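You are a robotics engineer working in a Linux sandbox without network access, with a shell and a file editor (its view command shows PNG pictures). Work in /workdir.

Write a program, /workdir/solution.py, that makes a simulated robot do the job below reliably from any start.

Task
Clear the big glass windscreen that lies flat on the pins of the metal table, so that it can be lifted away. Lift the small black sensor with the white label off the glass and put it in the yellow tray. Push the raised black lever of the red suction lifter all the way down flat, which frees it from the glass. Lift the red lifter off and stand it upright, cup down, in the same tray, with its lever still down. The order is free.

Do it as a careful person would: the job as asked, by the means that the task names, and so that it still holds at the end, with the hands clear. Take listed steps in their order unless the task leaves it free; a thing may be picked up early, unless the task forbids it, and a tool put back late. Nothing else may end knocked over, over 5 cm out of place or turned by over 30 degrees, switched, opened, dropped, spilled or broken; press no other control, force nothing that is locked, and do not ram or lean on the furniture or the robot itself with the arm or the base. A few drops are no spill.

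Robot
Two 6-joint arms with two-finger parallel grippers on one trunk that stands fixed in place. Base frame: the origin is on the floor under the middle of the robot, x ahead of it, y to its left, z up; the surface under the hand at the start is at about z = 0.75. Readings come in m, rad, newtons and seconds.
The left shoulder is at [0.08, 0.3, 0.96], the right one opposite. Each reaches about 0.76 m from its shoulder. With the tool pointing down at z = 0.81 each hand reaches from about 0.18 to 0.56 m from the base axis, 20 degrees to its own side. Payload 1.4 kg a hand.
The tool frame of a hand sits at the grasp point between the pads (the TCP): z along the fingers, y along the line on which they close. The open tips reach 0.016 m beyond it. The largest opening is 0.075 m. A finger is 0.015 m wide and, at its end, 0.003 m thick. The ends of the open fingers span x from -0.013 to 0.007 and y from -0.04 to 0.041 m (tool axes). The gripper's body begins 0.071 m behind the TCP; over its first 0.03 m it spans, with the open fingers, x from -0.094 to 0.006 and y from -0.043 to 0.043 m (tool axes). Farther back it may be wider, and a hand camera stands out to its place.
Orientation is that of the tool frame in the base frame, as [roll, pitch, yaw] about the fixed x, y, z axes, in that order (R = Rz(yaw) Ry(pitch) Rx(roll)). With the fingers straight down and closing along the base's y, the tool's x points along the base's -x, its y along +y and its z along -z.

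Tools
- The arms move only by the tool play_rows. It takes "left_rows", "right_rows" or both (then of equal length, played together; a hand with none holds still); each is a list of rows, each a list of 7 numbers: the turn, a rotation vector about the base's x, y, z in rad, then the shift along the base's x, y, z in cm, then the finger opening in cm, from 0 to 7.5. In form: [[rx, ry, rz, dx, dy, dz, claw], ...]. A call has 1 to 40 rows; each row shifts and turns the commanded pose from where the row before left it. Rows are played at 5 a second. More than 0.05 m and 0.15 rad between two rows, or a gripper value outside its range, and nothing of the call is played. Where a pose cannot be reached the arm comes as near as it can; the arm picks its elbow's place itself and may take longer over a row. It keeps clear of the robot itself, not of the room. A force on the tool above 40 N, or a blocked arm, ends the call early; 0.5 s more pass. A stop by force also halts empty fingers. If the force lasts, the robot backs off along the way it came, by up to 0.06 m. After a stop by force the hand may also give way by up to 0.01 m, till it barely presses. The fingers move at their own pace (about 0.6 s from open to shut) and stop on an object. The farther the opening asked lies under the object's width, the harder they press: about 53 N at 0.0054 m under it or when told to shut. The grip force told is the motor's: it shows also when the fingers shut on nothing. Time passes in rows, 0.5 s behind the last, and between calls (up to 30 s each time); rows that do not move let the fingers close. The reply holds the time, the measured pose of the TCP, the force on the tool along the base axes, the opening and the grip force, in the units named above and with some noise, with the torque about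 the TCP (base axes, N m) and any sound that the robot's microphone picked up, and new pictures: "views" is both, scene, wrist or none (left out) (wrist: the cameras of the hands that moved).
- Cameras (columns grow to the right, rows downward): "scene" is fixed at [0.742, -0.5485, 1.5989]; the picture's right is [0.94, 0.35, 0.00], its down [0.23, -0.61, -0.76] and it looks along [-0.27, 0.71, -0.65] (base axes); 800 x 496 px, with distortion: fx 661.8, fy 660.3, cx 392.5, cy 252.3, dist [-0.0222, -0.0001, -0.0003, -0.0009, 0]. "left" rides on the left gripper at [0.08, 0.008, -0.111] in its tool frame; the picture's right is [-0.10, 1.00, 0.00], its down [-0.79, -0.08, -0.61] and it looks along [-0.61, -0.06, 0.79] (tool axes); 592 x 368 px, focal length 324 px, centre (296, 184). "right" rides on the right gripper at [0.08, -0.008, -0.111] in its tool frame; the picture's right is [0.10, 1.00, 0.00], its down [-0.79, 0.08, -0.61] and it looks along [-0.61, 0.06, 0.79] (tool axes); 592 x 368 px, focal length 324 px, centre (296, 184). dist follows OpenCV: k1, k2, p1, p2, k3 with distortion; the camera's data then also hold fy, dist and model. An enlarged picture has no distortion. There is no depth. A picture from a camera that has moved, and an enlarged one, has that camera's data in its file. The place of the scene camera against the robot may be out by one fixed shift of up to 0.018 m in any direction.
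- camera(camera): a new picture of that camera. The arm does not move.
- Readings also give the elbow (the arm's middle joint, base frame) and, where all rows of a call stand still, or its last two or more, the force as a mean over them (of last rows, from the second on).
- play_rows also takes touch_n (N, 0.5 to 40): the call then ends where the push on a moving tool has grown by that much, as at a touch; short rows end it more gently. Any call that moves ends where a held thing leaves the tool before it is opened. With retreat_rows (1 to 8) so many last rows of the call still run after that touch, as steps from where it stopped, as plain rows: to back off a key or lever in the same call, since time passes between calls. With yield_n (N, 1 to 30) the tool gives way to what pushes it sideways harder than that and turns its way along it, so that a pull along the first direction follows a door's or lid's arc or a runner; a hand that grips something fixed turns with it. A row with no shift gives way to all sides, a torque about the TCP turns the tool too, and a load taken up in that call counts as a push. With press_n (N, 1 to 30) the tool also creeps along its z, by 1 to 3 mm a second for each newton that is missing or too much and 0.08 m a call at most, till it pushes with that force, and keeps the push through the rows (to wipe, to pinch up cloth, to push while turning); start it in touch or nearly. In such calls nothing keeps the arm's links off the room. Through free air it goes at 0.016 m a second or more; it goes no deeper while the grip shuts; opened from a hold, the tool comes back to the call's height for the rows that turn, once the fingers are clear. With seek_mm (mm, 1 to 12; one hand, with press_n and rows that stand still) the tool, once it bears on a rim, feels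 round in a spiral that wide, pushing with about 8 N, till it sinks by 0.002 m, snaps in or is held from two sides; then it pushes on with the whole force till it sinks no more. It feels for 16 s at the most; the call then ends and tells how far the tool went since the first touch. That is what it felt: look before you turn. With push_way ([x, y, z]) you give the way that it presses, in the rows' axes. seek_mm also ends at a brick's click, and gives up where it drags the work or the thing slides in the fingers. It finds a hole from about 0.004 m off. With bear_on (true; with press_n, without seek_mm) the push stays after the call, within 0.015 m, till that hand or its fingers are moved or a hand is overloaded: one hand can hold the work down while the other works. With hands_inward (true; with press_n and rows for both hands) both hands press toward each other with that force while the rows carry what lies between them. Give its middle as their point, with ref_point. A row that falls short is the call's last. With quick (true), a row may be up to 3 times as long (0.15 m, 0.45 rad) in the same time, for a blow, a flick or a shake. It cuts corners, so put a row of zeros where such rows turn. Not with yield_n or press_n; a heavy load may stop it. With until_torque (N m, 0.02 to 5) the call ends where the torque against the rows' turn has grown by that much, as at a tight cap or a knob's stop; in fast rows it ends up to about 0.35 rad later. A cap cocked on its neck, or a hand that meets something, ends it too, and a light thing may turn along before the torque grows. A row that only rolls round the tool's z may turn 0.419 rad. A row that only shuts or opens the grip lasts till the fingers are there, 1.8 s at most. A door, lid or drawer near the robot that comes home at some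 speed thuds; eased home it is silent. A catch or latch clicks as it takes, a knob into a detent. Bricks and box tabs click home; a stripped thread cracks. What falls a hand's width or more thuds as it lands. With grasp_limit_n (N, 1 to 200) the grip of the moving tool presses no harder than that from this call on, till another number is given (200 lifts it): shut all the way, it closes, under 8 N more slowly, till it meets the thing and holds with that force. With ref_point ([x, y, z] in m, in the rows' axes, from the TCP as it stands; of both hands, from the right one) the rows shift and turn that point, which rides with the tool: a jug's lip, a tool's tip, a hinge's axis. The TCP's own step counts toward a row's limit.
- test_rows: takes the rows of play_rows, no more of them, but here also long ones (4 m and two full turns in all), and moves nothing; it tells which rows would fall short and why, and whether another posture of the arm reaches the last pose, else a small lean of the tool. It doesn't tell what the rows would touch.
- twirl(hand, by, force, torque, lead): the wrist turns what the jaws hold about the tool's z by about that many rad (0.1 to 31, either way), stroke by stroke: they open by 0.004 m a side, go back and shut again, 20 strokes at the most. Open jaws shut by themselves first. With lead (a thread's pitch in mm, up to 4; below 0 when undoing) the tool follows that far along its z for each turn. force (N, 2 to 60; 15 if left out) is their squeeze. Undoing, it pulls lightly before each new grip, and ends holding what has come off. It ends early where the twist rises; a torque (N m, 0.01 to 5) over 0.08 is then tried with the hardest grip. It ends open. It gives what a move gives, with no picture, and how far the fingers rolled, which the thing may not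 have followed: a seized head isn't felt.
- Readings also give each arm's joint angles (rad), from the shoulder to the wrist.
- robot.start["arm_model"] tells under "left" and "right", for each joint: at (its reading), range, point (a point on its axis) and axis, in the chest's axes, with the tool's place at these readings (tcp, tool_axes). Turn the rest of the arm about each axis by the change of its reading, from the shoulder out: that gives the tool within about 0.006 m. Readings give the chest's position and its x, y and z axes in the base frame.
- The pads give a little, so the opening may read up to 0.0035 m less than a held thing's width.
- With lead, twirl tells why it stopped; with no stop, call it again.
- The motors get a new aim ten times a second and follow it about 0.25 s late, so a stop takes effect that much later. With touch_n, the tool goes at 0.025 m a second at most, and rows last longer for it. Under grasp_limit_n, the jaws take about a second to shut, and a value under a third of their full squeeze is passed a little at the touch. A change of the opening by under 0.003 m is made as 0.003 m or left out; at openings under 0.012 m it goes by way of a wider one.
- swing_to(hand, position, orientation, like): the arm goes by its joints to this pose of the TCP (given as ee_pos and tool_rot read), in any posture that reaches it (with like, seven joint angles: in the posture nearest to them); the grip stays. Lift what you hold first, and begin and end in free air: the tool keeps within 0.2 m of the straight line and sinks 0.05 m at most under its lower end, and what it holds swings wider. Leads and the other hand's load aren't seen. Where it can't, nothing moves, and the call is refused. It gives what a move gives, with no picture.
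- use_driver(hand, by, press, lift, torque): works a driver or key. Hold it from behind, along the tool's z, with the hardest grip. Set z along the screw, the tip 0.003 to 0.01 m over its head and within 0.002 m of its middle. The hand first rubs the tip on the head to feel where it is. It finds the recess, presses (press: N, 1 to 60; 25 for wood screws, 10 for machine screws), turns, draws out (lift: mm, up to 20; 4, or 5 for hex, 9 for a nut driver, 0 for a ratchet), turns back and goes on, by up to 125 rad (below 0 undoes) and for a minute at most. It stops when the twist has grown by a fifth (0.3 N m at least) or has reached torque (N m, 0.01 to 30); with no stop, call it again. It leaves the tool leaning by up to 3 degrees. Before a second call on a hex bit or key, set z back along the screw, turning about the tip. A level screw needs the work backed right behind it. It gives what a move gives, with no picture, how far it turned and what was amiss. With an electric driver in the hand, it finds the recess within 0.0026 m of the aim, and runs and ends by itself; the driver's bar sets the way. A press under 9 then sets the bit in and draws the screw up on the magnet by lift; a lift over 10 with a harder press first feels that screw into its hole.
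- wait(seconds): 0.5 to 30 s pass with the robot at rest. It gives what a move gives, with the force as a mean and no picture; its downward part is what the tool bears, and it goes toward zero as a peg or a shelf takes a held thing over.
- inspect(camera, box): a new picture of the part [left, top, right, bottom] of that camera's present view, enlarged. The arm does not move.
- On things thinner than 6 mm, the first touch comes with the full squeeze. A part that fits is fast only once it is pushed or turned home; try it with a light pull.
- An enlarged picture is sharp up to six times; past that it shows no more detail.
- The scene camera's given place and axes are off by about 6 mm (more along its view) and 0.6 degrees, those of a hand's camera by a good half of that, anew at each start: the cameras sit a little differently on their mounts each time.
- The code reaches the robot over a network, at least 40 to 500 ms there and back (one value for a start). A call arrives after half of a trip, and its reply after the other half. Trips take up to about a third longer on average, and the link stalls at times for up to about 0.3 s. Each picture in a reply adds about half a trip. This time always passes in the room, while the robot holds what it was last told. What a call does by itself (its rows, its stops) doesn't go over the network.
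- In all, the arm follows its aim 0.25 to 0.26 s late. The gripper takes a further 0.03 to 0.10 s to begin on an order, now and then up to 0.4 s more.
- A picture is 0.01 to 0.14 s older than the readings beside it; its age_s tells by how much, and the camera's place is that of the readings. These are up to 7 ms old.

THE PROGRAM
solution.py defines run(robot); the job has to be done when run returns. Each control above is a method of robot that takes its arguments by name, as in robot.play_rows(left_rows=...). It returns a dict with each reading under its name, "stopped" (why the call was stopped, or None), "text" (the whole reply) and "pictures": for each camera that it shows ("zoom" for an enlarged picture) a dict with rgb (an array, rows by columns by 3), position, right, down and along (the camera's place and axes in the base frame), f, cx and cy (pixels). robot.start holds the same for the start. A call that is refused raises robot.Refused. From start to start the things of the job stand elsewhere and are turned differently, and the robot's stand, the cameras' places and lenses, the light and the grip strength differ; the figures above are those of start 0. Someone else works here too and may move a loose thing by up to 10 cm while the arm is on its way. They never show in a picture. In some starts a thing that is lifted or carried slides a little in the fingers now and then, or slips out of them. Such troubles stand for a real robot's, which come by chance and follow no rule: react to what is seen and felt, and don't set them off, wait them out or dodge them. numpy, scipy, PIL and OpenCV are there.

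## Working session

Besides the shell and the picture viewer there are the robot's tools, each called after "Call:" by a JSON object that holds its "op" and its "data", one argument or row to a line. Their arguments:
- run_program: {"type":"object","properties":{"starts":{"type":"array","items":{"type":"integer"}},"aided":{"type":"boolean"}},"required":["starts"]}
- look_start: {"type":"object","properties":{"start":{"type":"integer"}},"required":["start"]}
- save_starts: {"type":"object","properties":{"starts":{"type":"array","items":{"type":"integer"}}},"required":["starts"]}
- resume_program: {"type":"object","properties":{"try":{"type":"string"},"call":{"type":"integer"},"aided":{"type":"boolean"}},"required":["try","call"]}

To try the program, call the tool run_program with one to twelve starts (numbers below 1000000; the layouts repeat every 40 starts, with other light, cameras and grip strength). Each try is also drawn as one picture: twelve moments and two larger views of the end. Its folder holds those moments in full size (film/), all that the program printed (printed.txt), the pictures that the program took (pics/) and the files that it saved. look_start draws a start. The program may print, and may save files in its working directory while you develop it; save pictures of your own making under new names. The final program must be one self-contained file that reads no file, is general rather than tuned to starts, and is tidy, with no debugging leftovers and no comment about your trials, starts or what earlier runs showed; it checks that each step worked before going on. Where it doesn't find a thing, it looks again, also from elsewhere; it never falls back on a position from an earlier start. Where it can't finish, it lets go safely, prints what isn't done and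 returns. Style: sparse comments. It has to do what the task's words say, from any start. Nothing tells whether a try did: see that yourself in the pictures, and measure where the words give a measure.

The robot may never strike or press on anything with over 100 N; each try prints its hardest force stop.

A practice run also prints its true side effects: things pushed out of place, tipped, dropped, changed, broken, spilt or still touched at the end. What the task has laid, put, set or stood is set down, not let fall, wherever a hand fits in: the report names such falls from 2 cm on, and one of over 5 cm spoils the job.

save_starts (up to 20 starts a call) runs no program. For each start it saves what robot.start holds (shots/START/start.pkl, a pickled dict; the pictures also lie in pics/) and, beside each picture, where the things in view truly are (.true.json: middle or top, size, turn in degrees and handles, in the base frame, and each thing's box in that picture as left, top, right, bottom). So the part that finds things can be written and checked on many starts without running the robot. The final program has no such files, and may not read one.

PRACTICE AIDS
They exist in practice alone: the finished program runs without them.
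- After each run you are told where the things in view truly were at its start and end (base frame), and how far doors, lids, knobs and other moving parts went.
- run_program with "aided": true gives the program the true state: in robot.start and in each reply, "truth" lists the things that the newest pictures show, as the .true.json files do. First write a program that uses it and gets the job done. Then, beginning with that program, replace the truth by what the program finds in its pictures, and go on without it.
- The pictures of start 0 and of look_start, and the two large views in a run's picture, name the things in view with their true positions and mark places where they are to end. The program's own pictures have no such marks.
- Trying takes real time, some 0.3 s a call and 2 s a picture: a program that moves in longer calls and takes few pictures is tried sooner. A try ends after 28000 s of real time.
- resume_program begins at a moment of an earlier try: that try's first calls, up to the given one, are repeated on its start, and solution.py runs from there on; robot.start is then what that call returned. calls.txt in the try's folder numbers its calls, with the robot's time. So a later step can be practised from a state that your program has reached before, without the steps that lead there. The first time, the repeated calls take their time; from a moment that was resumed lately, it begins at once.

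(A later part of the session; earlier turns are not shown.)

View /tmp/p.png

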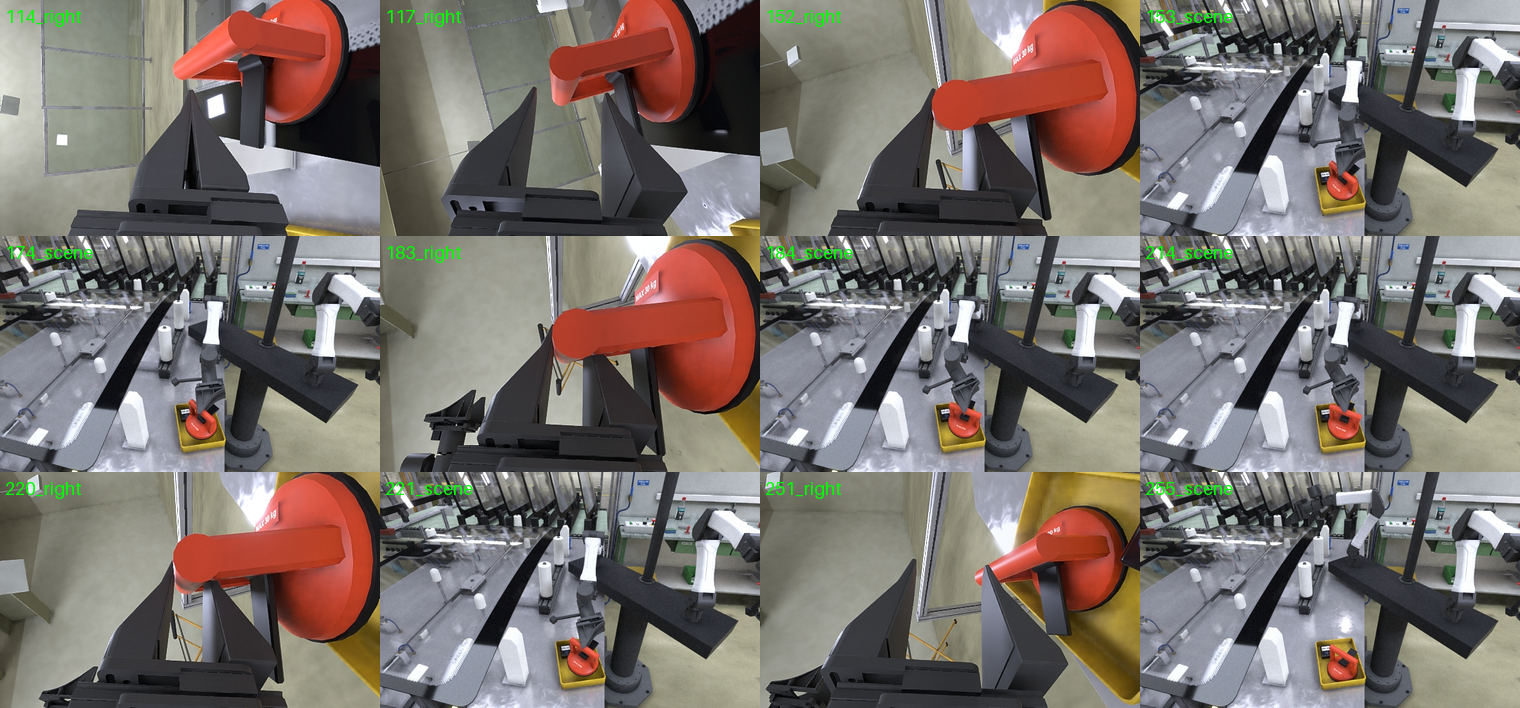

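```bash
cd /workdir && ls dev dev/src && cat dev/build.sh dev/ed.py && cat dev/src/7_job.py
```

```text
dev:
build.sh
cal.pkl
cal1.py
cal2.py
cal3.py
cal4.py
cal5.py
common.py
d1.py
debug.py
e1.py
e2.py
e3.py
e4.py
e5.py
e6.py
e7.py
e8.py
ed.py
env0.py
envguess.py
ev.sh
fitshape.py
fr.py
gz.py
k2.py
k3.py
k4.py
k5.py
k6.py
k7.py
kin.py
lag.py
lib.py
m.png
m2.png
mont.py
o0.png
o1.png
o2.png
o3.png
o4.png
p1.py
p2.py
pics.py
replay.py
rs.py
s1.py
s2.py
s3.py
s4.py
sdata.py
search_test.py
sheet0.png
sheet1.png
sheet2.png
sheet3.png
sol_v3.py
solution_v7.py
solution_v8.py
src
src_v0
src_v1
src_v2
src_v3
src_v4
src_v5
src_v6
src_v7
src_v8
stops.py
sview.py
t1.py
tab.py
tips0.py
tips1.py
truth.py
upics.py
v1.py
v2.py
v3.py
vis.py
vs.py
vt.py
x1.py
x2.py
x3.py

dev/src:
1_geometry.py
2_vision.py
3_belief.py
4_room.py
5_arm.py
6_plans.py
7_job.py
#!/bin/sh
cd /workdir; cat dev/src/*.py > solution.py
[ "$1" = final ] || cat dev/debug.py >> solution.py
python3 -c "import solution" && wc -l solution.py
def edit(p, *pairs):
    p='/workdir/dev/src/'+p; s=open(p).read()
    for a,b in pairs:
        if isinstance(a,tuple):
            i=s.index(a[0]); j=s.index(a[1],i) if a[1] else len(s); s=s[:i]+b+s[j:]
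        else:
            assert s.count(a)==1,(p,a,s.count(a)); s=s.replace(a,b)
    open(p,'w').write(s)


# ---------------------------------------------------------------- the job

DRAG_PRESS, WRIST_GIVE, WRIST_YIELD = 3.5, 11 * DEG, 1.6 * DEG
REGRASP, PATIENCE = 5, 10
THINGS = dict(lifter=LIFTER, tray=TRAY, sensor=SENSOR)
AHEAD = [(0.68, 0.1), (0.68, -0.14), (0.52, -0.4), (0.4, -0.58)]
REGIONS = dict(glass=[(0.04, along, LIFTER_SEAT) for along in (-0.2, -0.04, -0.36, 0.12)],
               table=[(-0.28, along, TABLE_TOP) for along in (-0.02, -0.18, 0.14, -0.34, 0.3)])


class Job:
    def __init__(self, robot):
        self.robot, self.belief = robot, Belief(robot.start)
        self.arms = [Arm(robot, side, self.belief) for side in SIDES]
        self.planner = Planner(self.belief, self.arms)
        self.seen = {side: set() for side in SIDES}
        self.setbacks, self.lost = Counter(), set()
        self.slip, self.fumbles, self.pulled = 1.0, 0, False
        self.troubles = Setback, robot.Refused, ValueError

    # ------------------------------------------------------------ moving

    def margin(self, arm):
        return (0.06, 0.045, 0.035 if arm.load else 0.025)[min(2, len(self.seen[arm.side]))]

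    def park(self, arm):
        if np.abs(arm.goal - PARKED[arm.side]).max() > 0.05:
            arm.trim *= 0
            arm.follow(self.planner.route(arm, PARKED[arm.side], self.margin(arm)))

    def travel(self, arm, q):
        self.park(next(idle for idle in self.arms if idle is not arm))
        if not arm.held:
            arm.trim *= 0
        arm.follow(self.planner.route(arm, q, self.margin(arm)), pace=0.025 if arm.held else 0.035, rest=2)

    def approach(self, plan, thing):
        """Goes to the plan's first stage, has a last look, and returns the stages fitted to what it shows."""
        arm, stages = plan.arm, plan.stages
        relative = inverse(self.belief.pose(thing.name)) @ stages @ inverse(arm.hold)
        if not arm.held and arm.claw != plan.claw:
            arm.grip(plan.claw)
        self.travel(arm, arm.reach(stages[0]))
        bound_for_table = arm.held and not self.belief.over_tray(stages[1] @ inverse(arm.hold))
        confirmed = self.glance(arm, thing) or self.survey(thing) or bound_for_table
        if not confirmed:
            try:
                self.look(arm, thing, arm.goal)
            except NoView:
                if not arm.held:
                    raise
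        stages = self.belief.pose(thing.name) @ relative @ arm.hold
        if np.abs(untwist(inverse(stages[1]) @ plan.stages[1]) / ([7 * DEG] * 3 + [0.015] * 3)).max() > 1:
            raise Setback(f'the {thing.name} has moved, or what the hand holds')
        if not confirmed:
            self.travel(arm, arm.reach(stages[0]))
        arm.slide(stages[0])
        arm.settle()
        return stages

    # ------------------------------------------------------------ looking

    def survey(self, *things):
        view = self.belief.scene_view(self.robot.camera(camera='scene')['pictures']['scene'])
        held = [arm.held for arm in self.arms]
        seen = {thing.name for thing in things if thing.name not in held and self.belief.sight(thing, view)}
        self.lost -= seen
        return len(seen) == len(things)

    def glance(self, arm, thing):
        """Sights the thing with the hand's camera, and whatever else is in plain view."""
        belief, picture = self.belief, self.robot.camera(camera=arm.side)['pictures'][arm.side]
        if arm.held == 'lifter':
            arm.hold = belief.hold(picture, arm.side, arm.hold)
        view = belief.hand_view(arm.side, picture, arm.q, arm.load, arm.unhidden())
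        seen = {thing.name} if belief.sight(thing, view) else set()
        for other in THINGS.values():
            if other is not thing and other.name in belief.anchor and other.name != arm.held:
                plain = self.planner.showing(arm, arm.q[None], apply(belief.pose(other.name), other.marks))[0] > 0.7
                if plain and belief.sight(other, view, roam=other is SENSOR):
                    seen.add(other.name)
        self.seen[arm.side] |= seen
        self.lost -= seen
        if thing is LIFTER and 'lifter' in seen:
            lifter = inverse(view.pose(belief.x)) @ belief.pose('lifter')
            self.planner.lever = lever_angle(view, lifter, self.planner.lever)
        return thing.name in seen

    def look(self, arm, thing, near):
        """Takes the hand's camera to a good view of the thing, near the joint angles of the work."""
        tried = []
        for _ in range(3):
            marks = apply(self.belief.pose(thing.name), thing.marks)
            self.travel(arm, self.planner.viewpoint(arm, marks, thing.name, near, self.margin(arm), tried))
            if self.glance(arm, thing):
                return
            tried.append(position(arm.tool() @ self.belief.camera(arm.side)))
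            if self.survey(thing) and arm.held:
                return
        self.find(thing)
        raise Setback(f'the {thing.name} was not where it was expected')

    def find(self, thing):
        """Searches the glass and the table, first with the fixed camera and then with the hands' cameras."""
        busy = [arm for arm in self.arms if arm.held]
        if not busy:
            for arm in self.arms:
                self.park(arm)
        if self.survey(thing):
            return
        for area in self.areas(thing):
            marks = apply(area, ring(0.17 if thing is TRAY else 0.12, 0, 10))
            arm = busy[0] if busy else self.nearest(area)
            try:
                if thing is SENSOR and not busy:
                    self.acquaint(arm)
                self.travel(arm, self.planner.viewpoint(arm, marks, thing.name, self.facing(arm, area), 0.06))
            except Setback:
                continue
            if self.glance(arm, thing):
                self.seen[arm.side].discard(thing.name)
                return
        self.setbacks[thing.name] += 3
        raise Setback(f'the {thing.name} is nowhere to be seen')

    def areas(self, thing):
        """Patches along the glass and the table or, until these are found, round the robot's front."""
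        belief = self.belief
        if 'station' not in belief.anchor:
            return [shift(x, y, LIFTER_SEAT) for x, y in AHEAD]
        return [belief.station() @ shift(*place) for support in belief.supports(thing) for place in REGIONS[support]]

    def nearest(self, T):
        return min(self.arms, key=lambda arm: np.linalg.norm(position(T) - position(arm.base)))

    def facing(self, arm, T):
        return np.array([bearing(arm.base, T), 0.3, 1.3, 0.9, 0, 0])

    def acquaint(self, arm):
        """Views of the large things tell how the arm truly stands."""
        for thing in (LIFTER, TRAY):
            if thing.name not in self.seen[arm.side]:
                self.look(arm, thing, self.facing(arm, self.belief.pose(thing.name)))

    def prepare(self, make_plan, thing):
        """Plans, looks at the thing closely with the chosen arm, and plans again."""
        plan = make_plan(self.arms)
        arm = plan.arm or self.nearest(self.belief.pose(thing.name))
        self.acquaint(arm)
        self.look(arm, thing, arm.solve(plan.stages[0]) if plan.arm and slack(arm.solve(plan.stages[0])) > 0
                  else self.facing(arm, self.belief.pose(thing.name)))
        plan = make_plan([arm])
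        if not plan.arm:
            raise Setback(f'the {arm.side} arm cannot get at the {thing.name}')
        return plan

    # ------------------------------------------------------------ the tray

    def pull_tray(self):
        """Draws a tray that lies far under the robot's shelf out by a little, once."""
        plan = self.prepare(lambda arms: cheapest(map(self.planner.tray_pull, arms)), TRAY)
        arm, (_, inside, drawn, *away) = plan.arm, self.approach(plan, TRAY)
        self.pulled = True
        arm.slide(inside, pace=0.008)
        arm.settle()
        arm.slide(drawn, pace=0.005)
        arm.slide(*away)
        way = position(drawn) - position(inside)
        self.belief.put('tray', shift(*way * TRAY_PULL / np.linalg.norm(way)) @ self.belief.pose('tray'))
        self.look(arm, TRAY, arm.goal)

    # ------------------------------------------------------------ the sensor

    def cup_costs(self):
        if self.belief.support('lifter') == 'tray':
            return np.zeros(1)
        grasps = [grasp for arm in self.arms for grasp in self.planner.bar_grasps(arm, ignore=['lever', 'sensor'])]
        costs = np.array([min((grasp.cost + self.planner.lifter_spots(grasp.arm, grasp.hold, corner).cost
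                               for grasp in grasps), default=np.inf) for corner in CUP_CORNERS])
        return np.minimum(costs, 20) - min(costs.min(), 20)

    def sensor_plan(self, arms):
        """A grasp if there is a fair one, else a drag that leads to one."""
        S, cup_costs, best = self.belief.pose('sensor'), self.cup_costs(), Plan()
        on_glass = self.belief.support('sensor') == 'glass'
        regrasp = REGRASP if on_glass else np.inf
        for arm in arms:
            plans = self.planner.sensor_grasps(arm, S)
            if on_glass and cheapest(plans).cost > 3:
                drag = self.planner.sensor_drag(arm, S)
                plans.append(drag._replace(cost=drag.cost + 1))
            for plan in sorted(plans, key=lambda plan: plan.cost):
                if plan.cost + 1 < best.cost:
                    hold = placed(pointing(0, 45 * DEG), (0, 0, 0.013), PINCH) if plan.hold is None else plan.hold
                    onward = self.planner.sensor_spots(arm, hold, cup_costs).cost
                    best = cheapest([best, plan._replace(cost=plan.cost + min(onward, regrasp))])
        return best

    def fetch_sensor(self):
        plan = self.prepare(self.sensor_plan, SENSOR)
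        arm = plan.arm
        stages = self.approach(plan, SENSOR)
        if plan.hold is None:
            self.drag_sensor(arm, stages)
            return
        arm.slide(stages[1], pace=0.008)
        arm.settle(0.006, 2)
        if arm.miss()[Z] > 0.01:
            arm.slide(stages[0])
            raise Setback('a finger met something on its way round the sensor')
        arm.settle()
        arm.grip(0)
        if abs(arm.width - 2 * SENSOR_HALF @ np.abs(plan.hold[:2, Y])) > 0.005:
            arm.grip(OPEN)
            arm.slide(stages[0])
            raise Setback('the grasp missed the sensor')
        arm.held, arm.hold = 'sensor', plan.hold
        arm.slide(stages[2])

    def drag_sensor(self, arm, stages):
        """Goes only so far that the finger, slipping as it did last time, stays on the sensor's top."""
        S, path = self.belief.pose('sensor'), np.vstack([line(*stages[1:3]), line(*stages[2:])[1:]])
        tips = position(path @ shift(*TIP))
        way = (tips[-1] - tips[0]) * [1, 1, 0] / np.linalg.norm((tips[-1] - tips[0])[:2])
        room = (position(S) - tips[0]) @ way + SENSOR_HALF[X] - 0.006
        last = np.flatnonzero((tips - tips[0]) @ way < max(room / self.slip, 0.012))[-1]
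        stroke = (tips[last] - tips[0]) @ way
        press = np.clip((WRIST_GIVE + self.belief.wrist_error(arm.side)) / WRIST_YIELD, 2, DRAG_PRESS)
        arm.slide(path[0], pace=0.005)
        arm.slide(path[0], force=(0, 0, -press))
        arm.slide(*path[1:last + 1], pace=0.006, force=press * (0.7 * way - [0, 0, 1]))
        arm.slide(path[last])
        arm.slide(path[last] @ inverse(stages[1]) @ stages[0])
        self.belief.put('sensor', self.belief.resting(SENSOR, 'glass', *(position(S) + stroke * way)[:2], heading(S)))
        self.look(arm, SENSOR, arm.goal)
        followed = (position(self.belief.pose('sensor')) - position(S)) @ way / stroke
        self.slip = np.clip(1.2 - followed, 0.2, 1)
        if followed < 0.2:
            raise Setback('the sensor did not follow the finger')

    def place_sensor(self, arm):
        """After a fumble the hold is in doubt: the sensor goes down where there is room, to be taken anew."""
        planner = self.planner
        plan = planner.tray_middle(arm) if self.fumbles else planner.sensor_spots(arm, arm.hold, self.cup_costs())
        if self.fumbles or not plan.arm or plan.cost > REGRASP + 3 and self.belief.support('sensor') == 'glass':
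            plan = cheapest([plan, planner.table_spots(arm)])
        self.set_down(plan)

    def sensor_in_way(self):
        """Whether the sensor lies so that the lifter can't be stood beside it."""
        return not self.belief.stowed('lifter') and self.planner.cup_places()[1].max() < 0.006

    # ------------------------------------------------------------ the lifter

    def push_lever(self):
        plan = self.prepare(lambda arms: cheapest(map(self.planner.lever_push, arms)), LIFTER)
        if self.planner.lever < LEVER_RAISED / 4:
            return
        arm = plan.arm
        stages = self.approach(plan, LIFTER)
        for stage, angle in zip(stages[1:], LEVER_ARC):
            arm.slide(stage, pace=0.005, force=(self.belief.pose('lifter') @ turn(Y, angle))[:3, Z] * -3)
        arm.slide(stages[-1])
        self.planner.lever = 0

    def lifter_plan(self, arms):
        regrasp = 2 * REGRASP if self.belief.support('lifter') == 'glass' else np.inf
        return cheapest(grasp._replace(cost=grasp.cost + min(self.planner.lifter_spots(arm, grasp.hold).cost, regrasp))
                        for arm in arms for grasp in self.planner.bar_grasps(arm))

    def fetch_lifter(self):
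        plan = self.prepare(self.lifter_plan, LIFTER)
        if self.planner.lever > LEVER_RAISED / 4:
            raise Setback('the lever is not down')
        arm = plan.arm
        before, around, lifted = self.approach(plan, LIFTER)
        arm.slide(around, pace=0.008)
        arm.settle()
        arm.grip(0)
        if abs(arm.width - 2 * BAR_RADIUS) > 0.004:
            arm.grip(plan.claw)
            arm.slide(before)
            raise Setback("the grasp missed the lifter's bar")
        arm.held, arm.hold = 'lifter', inverse(self.belief.pose('lifter')) @ arm.tool()
        for share, T in zip((0.5, 1, 1), line(around, lifted, 4)[1:]):
            arm.load = share * LIFTER_WEIGHT
            arm.slide(T, pace=0.006)
        arm.settle(0.005, 2)

    def place_lifter(self, arm):
        plan = self.planner.lifter_spots(arm, arm.hold)
        self.set_down(plan if plan.arm and self.fumbles < 3 else self.planner.table_spots(arm))

    def set_down(self, plan):
        if not plan.arm:
            raise Setback('there is no way to set it down')
        arm, thing = plan.arm, THINGS[plan.arm.held]
        over, low, down, back = self.approach(plan, TRAY)
        arm.slide(low, pace=0.008)
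        arm.settle(0.012, 1)
        if arm.miss()[Z] < 0.012:
            arm.settle()
            if thing is SENSOR:
                arm.slide(raised(down, 0.008), pace=0.005)
            arm.slide(raised(down, -0.003), pace=0.005)
        if position(arm.tool())[Z] - position(down)[Z] > (0.02 if thing is SENSOR else 0.014):
            self.fumbles += 1
            arm.slide(low, over)
            self.survey(TRAY, SENSOR, LIFTER)
            raise Setback(f'the {thing.name} met something on its way down')
        if thing is SENSOR and arm.miss()[Z] > 0.003:
            arm.slide(raised(down, arm.miss()[Z] - 0.003), pace=0.005)
        self.release(arm, plan.claw)
        arm.slide(back, pace=0.008)
        self.look(arm, thing, arm.goal)
        self.setbacks[thing.name] += not self.belief.stowed(thing.name)

    def release(self, arm, claw):
        thing = THINGS[arm.held]
        for share in (0.5, 0) if arm.load else ():
            arm.load, arm.trim = share * arm.load, share * arm.trim
            arm.follow([arm.goal])
        T = arm.tool() @ inverse(arm.hold)
        arm.grip(claw)
        arm.forget_cargo()
        self.fumbles = 0
        self.belief.put(thing.name, self.belief.resting(thing, 'table', *position(T)[:2], heading(T)))

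    # ------------------------------------------------------------ the whole

    def begin(self):
        view = self.belief.scene_view(self.robot.start['pictures']['scene'])
        if self.belief.sight(LIFTER, view):
            self.belief.sight(TRAY, view)
            self.belief.sight(SENSOR, view)
        for arm in self.arms:
            arm.follow([arm.solve(raised(arm.tool(), 0.06)), arm.goal - [0, 0.55, 0, 0, 0, 0], PARKED[arm.side]])
            arm.anchor(arm.aim)

    def undone(self):
        """What is left to do, by the thing that it concerns."""
        chores, held = {}, [arm.held for arm in self.arms]
        for name in ('sensor', 'lifter'):
            if name in held or name in self.lost or not self.belief.stowed(name):
                chores[name] = f'the {name} does not stand in the tray'
            elif name == 'sensor' and self.sensor_in_way():
                chores[name] = 'the sensor leaves no room for the lifter'
        if self.planner.lever > LEVER_RAISED / 4:
            chores['lifter'] = chores.get('lifter', 'the lifter is in the tray') + ' and its lever is not down'
        return chores

    def step(self, name):
        for thing in (LIFTER, TRAY, THINGS[name]):
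            if thing.name not in self.belief.anchor or thing.name in self.lost:
                self.find(thing)
        arm = next((arm for arm in self.arms if arm.held), None)
        if arm:
            (self.place_sensor if arm.held == 'sensor' else self.place_lifter)(arm)
        elif not self.pulled and not self.setbacks[name] // 3 and self.planner.tray_overhung():
            self.pull_tray()
        elif name == 'sensor' and (self.belief.stowed('lifter') or self.sensor_plan(self.arms).cost < 12):
            self.fetch_sensor()
        elif self.planner.lever > LEVER_RAISED / 4:
            self.push_lever()
        else:
            self.fetch_lifter()

    def check_cargo(self):
        for arm in self.arms:
            if arm.emptied():
                T = arm.tool() @ inverse(arm.hold)
                support = 'glass' if np.isfinite(self.belief.ground('glass', *position(T)[:2])) else 'table'
                self.belief.put(arm.held, self.belief.resting(THINGS[arm.held], support, *position(T)[:2], heading(T)))
                self.lost.add(arm.held)
                arm.forget_cargo()

    def finish(self):
        """Sets down what is still held and takes the hands away."""
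        for arm in 3 * self.arms:
            with suppress(*self.troubles):
                self.check_cargo()
                if arm.held:
                    self.set_down(self.planner.table_spots(arm))
            with suppress(*self.troubles):
                self.park(arm)

    def chores(self):
        """What is left to do and still worth trying, the most promising first."""
        names = [name for name in self.undone() if self.setbacks[name] + self.setbacks['tray'] < PATIENCE]
        held = [arm.held for arm in self.arms]
        return sorted(names, key=lambda name: (name not in held, 2 * self.setbacks[name] // PATIENCE))

    def run(self):
        with suppress(*self.troubles):
            self.begin()
        for _ in range(4 * PATIENCE):
            if not self.chores():
                self.finish()
                self.survey(TRAY, SENSOR, LIFTER)
            if not self.chores():
                break
            name = self.chores()[0]
            try:
                self.step(name)
            except self.troubles as setback:
                print(f'Setback: {setback}.')
                self.setbacks[name] += 1
                self.check_cargo()
        self.finish()
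        print('Not done: ' + '; '.join(self.undone().values()) + '.' if self.undone() else 'Done.')


def run(robot):
    Job(robot).run()
```

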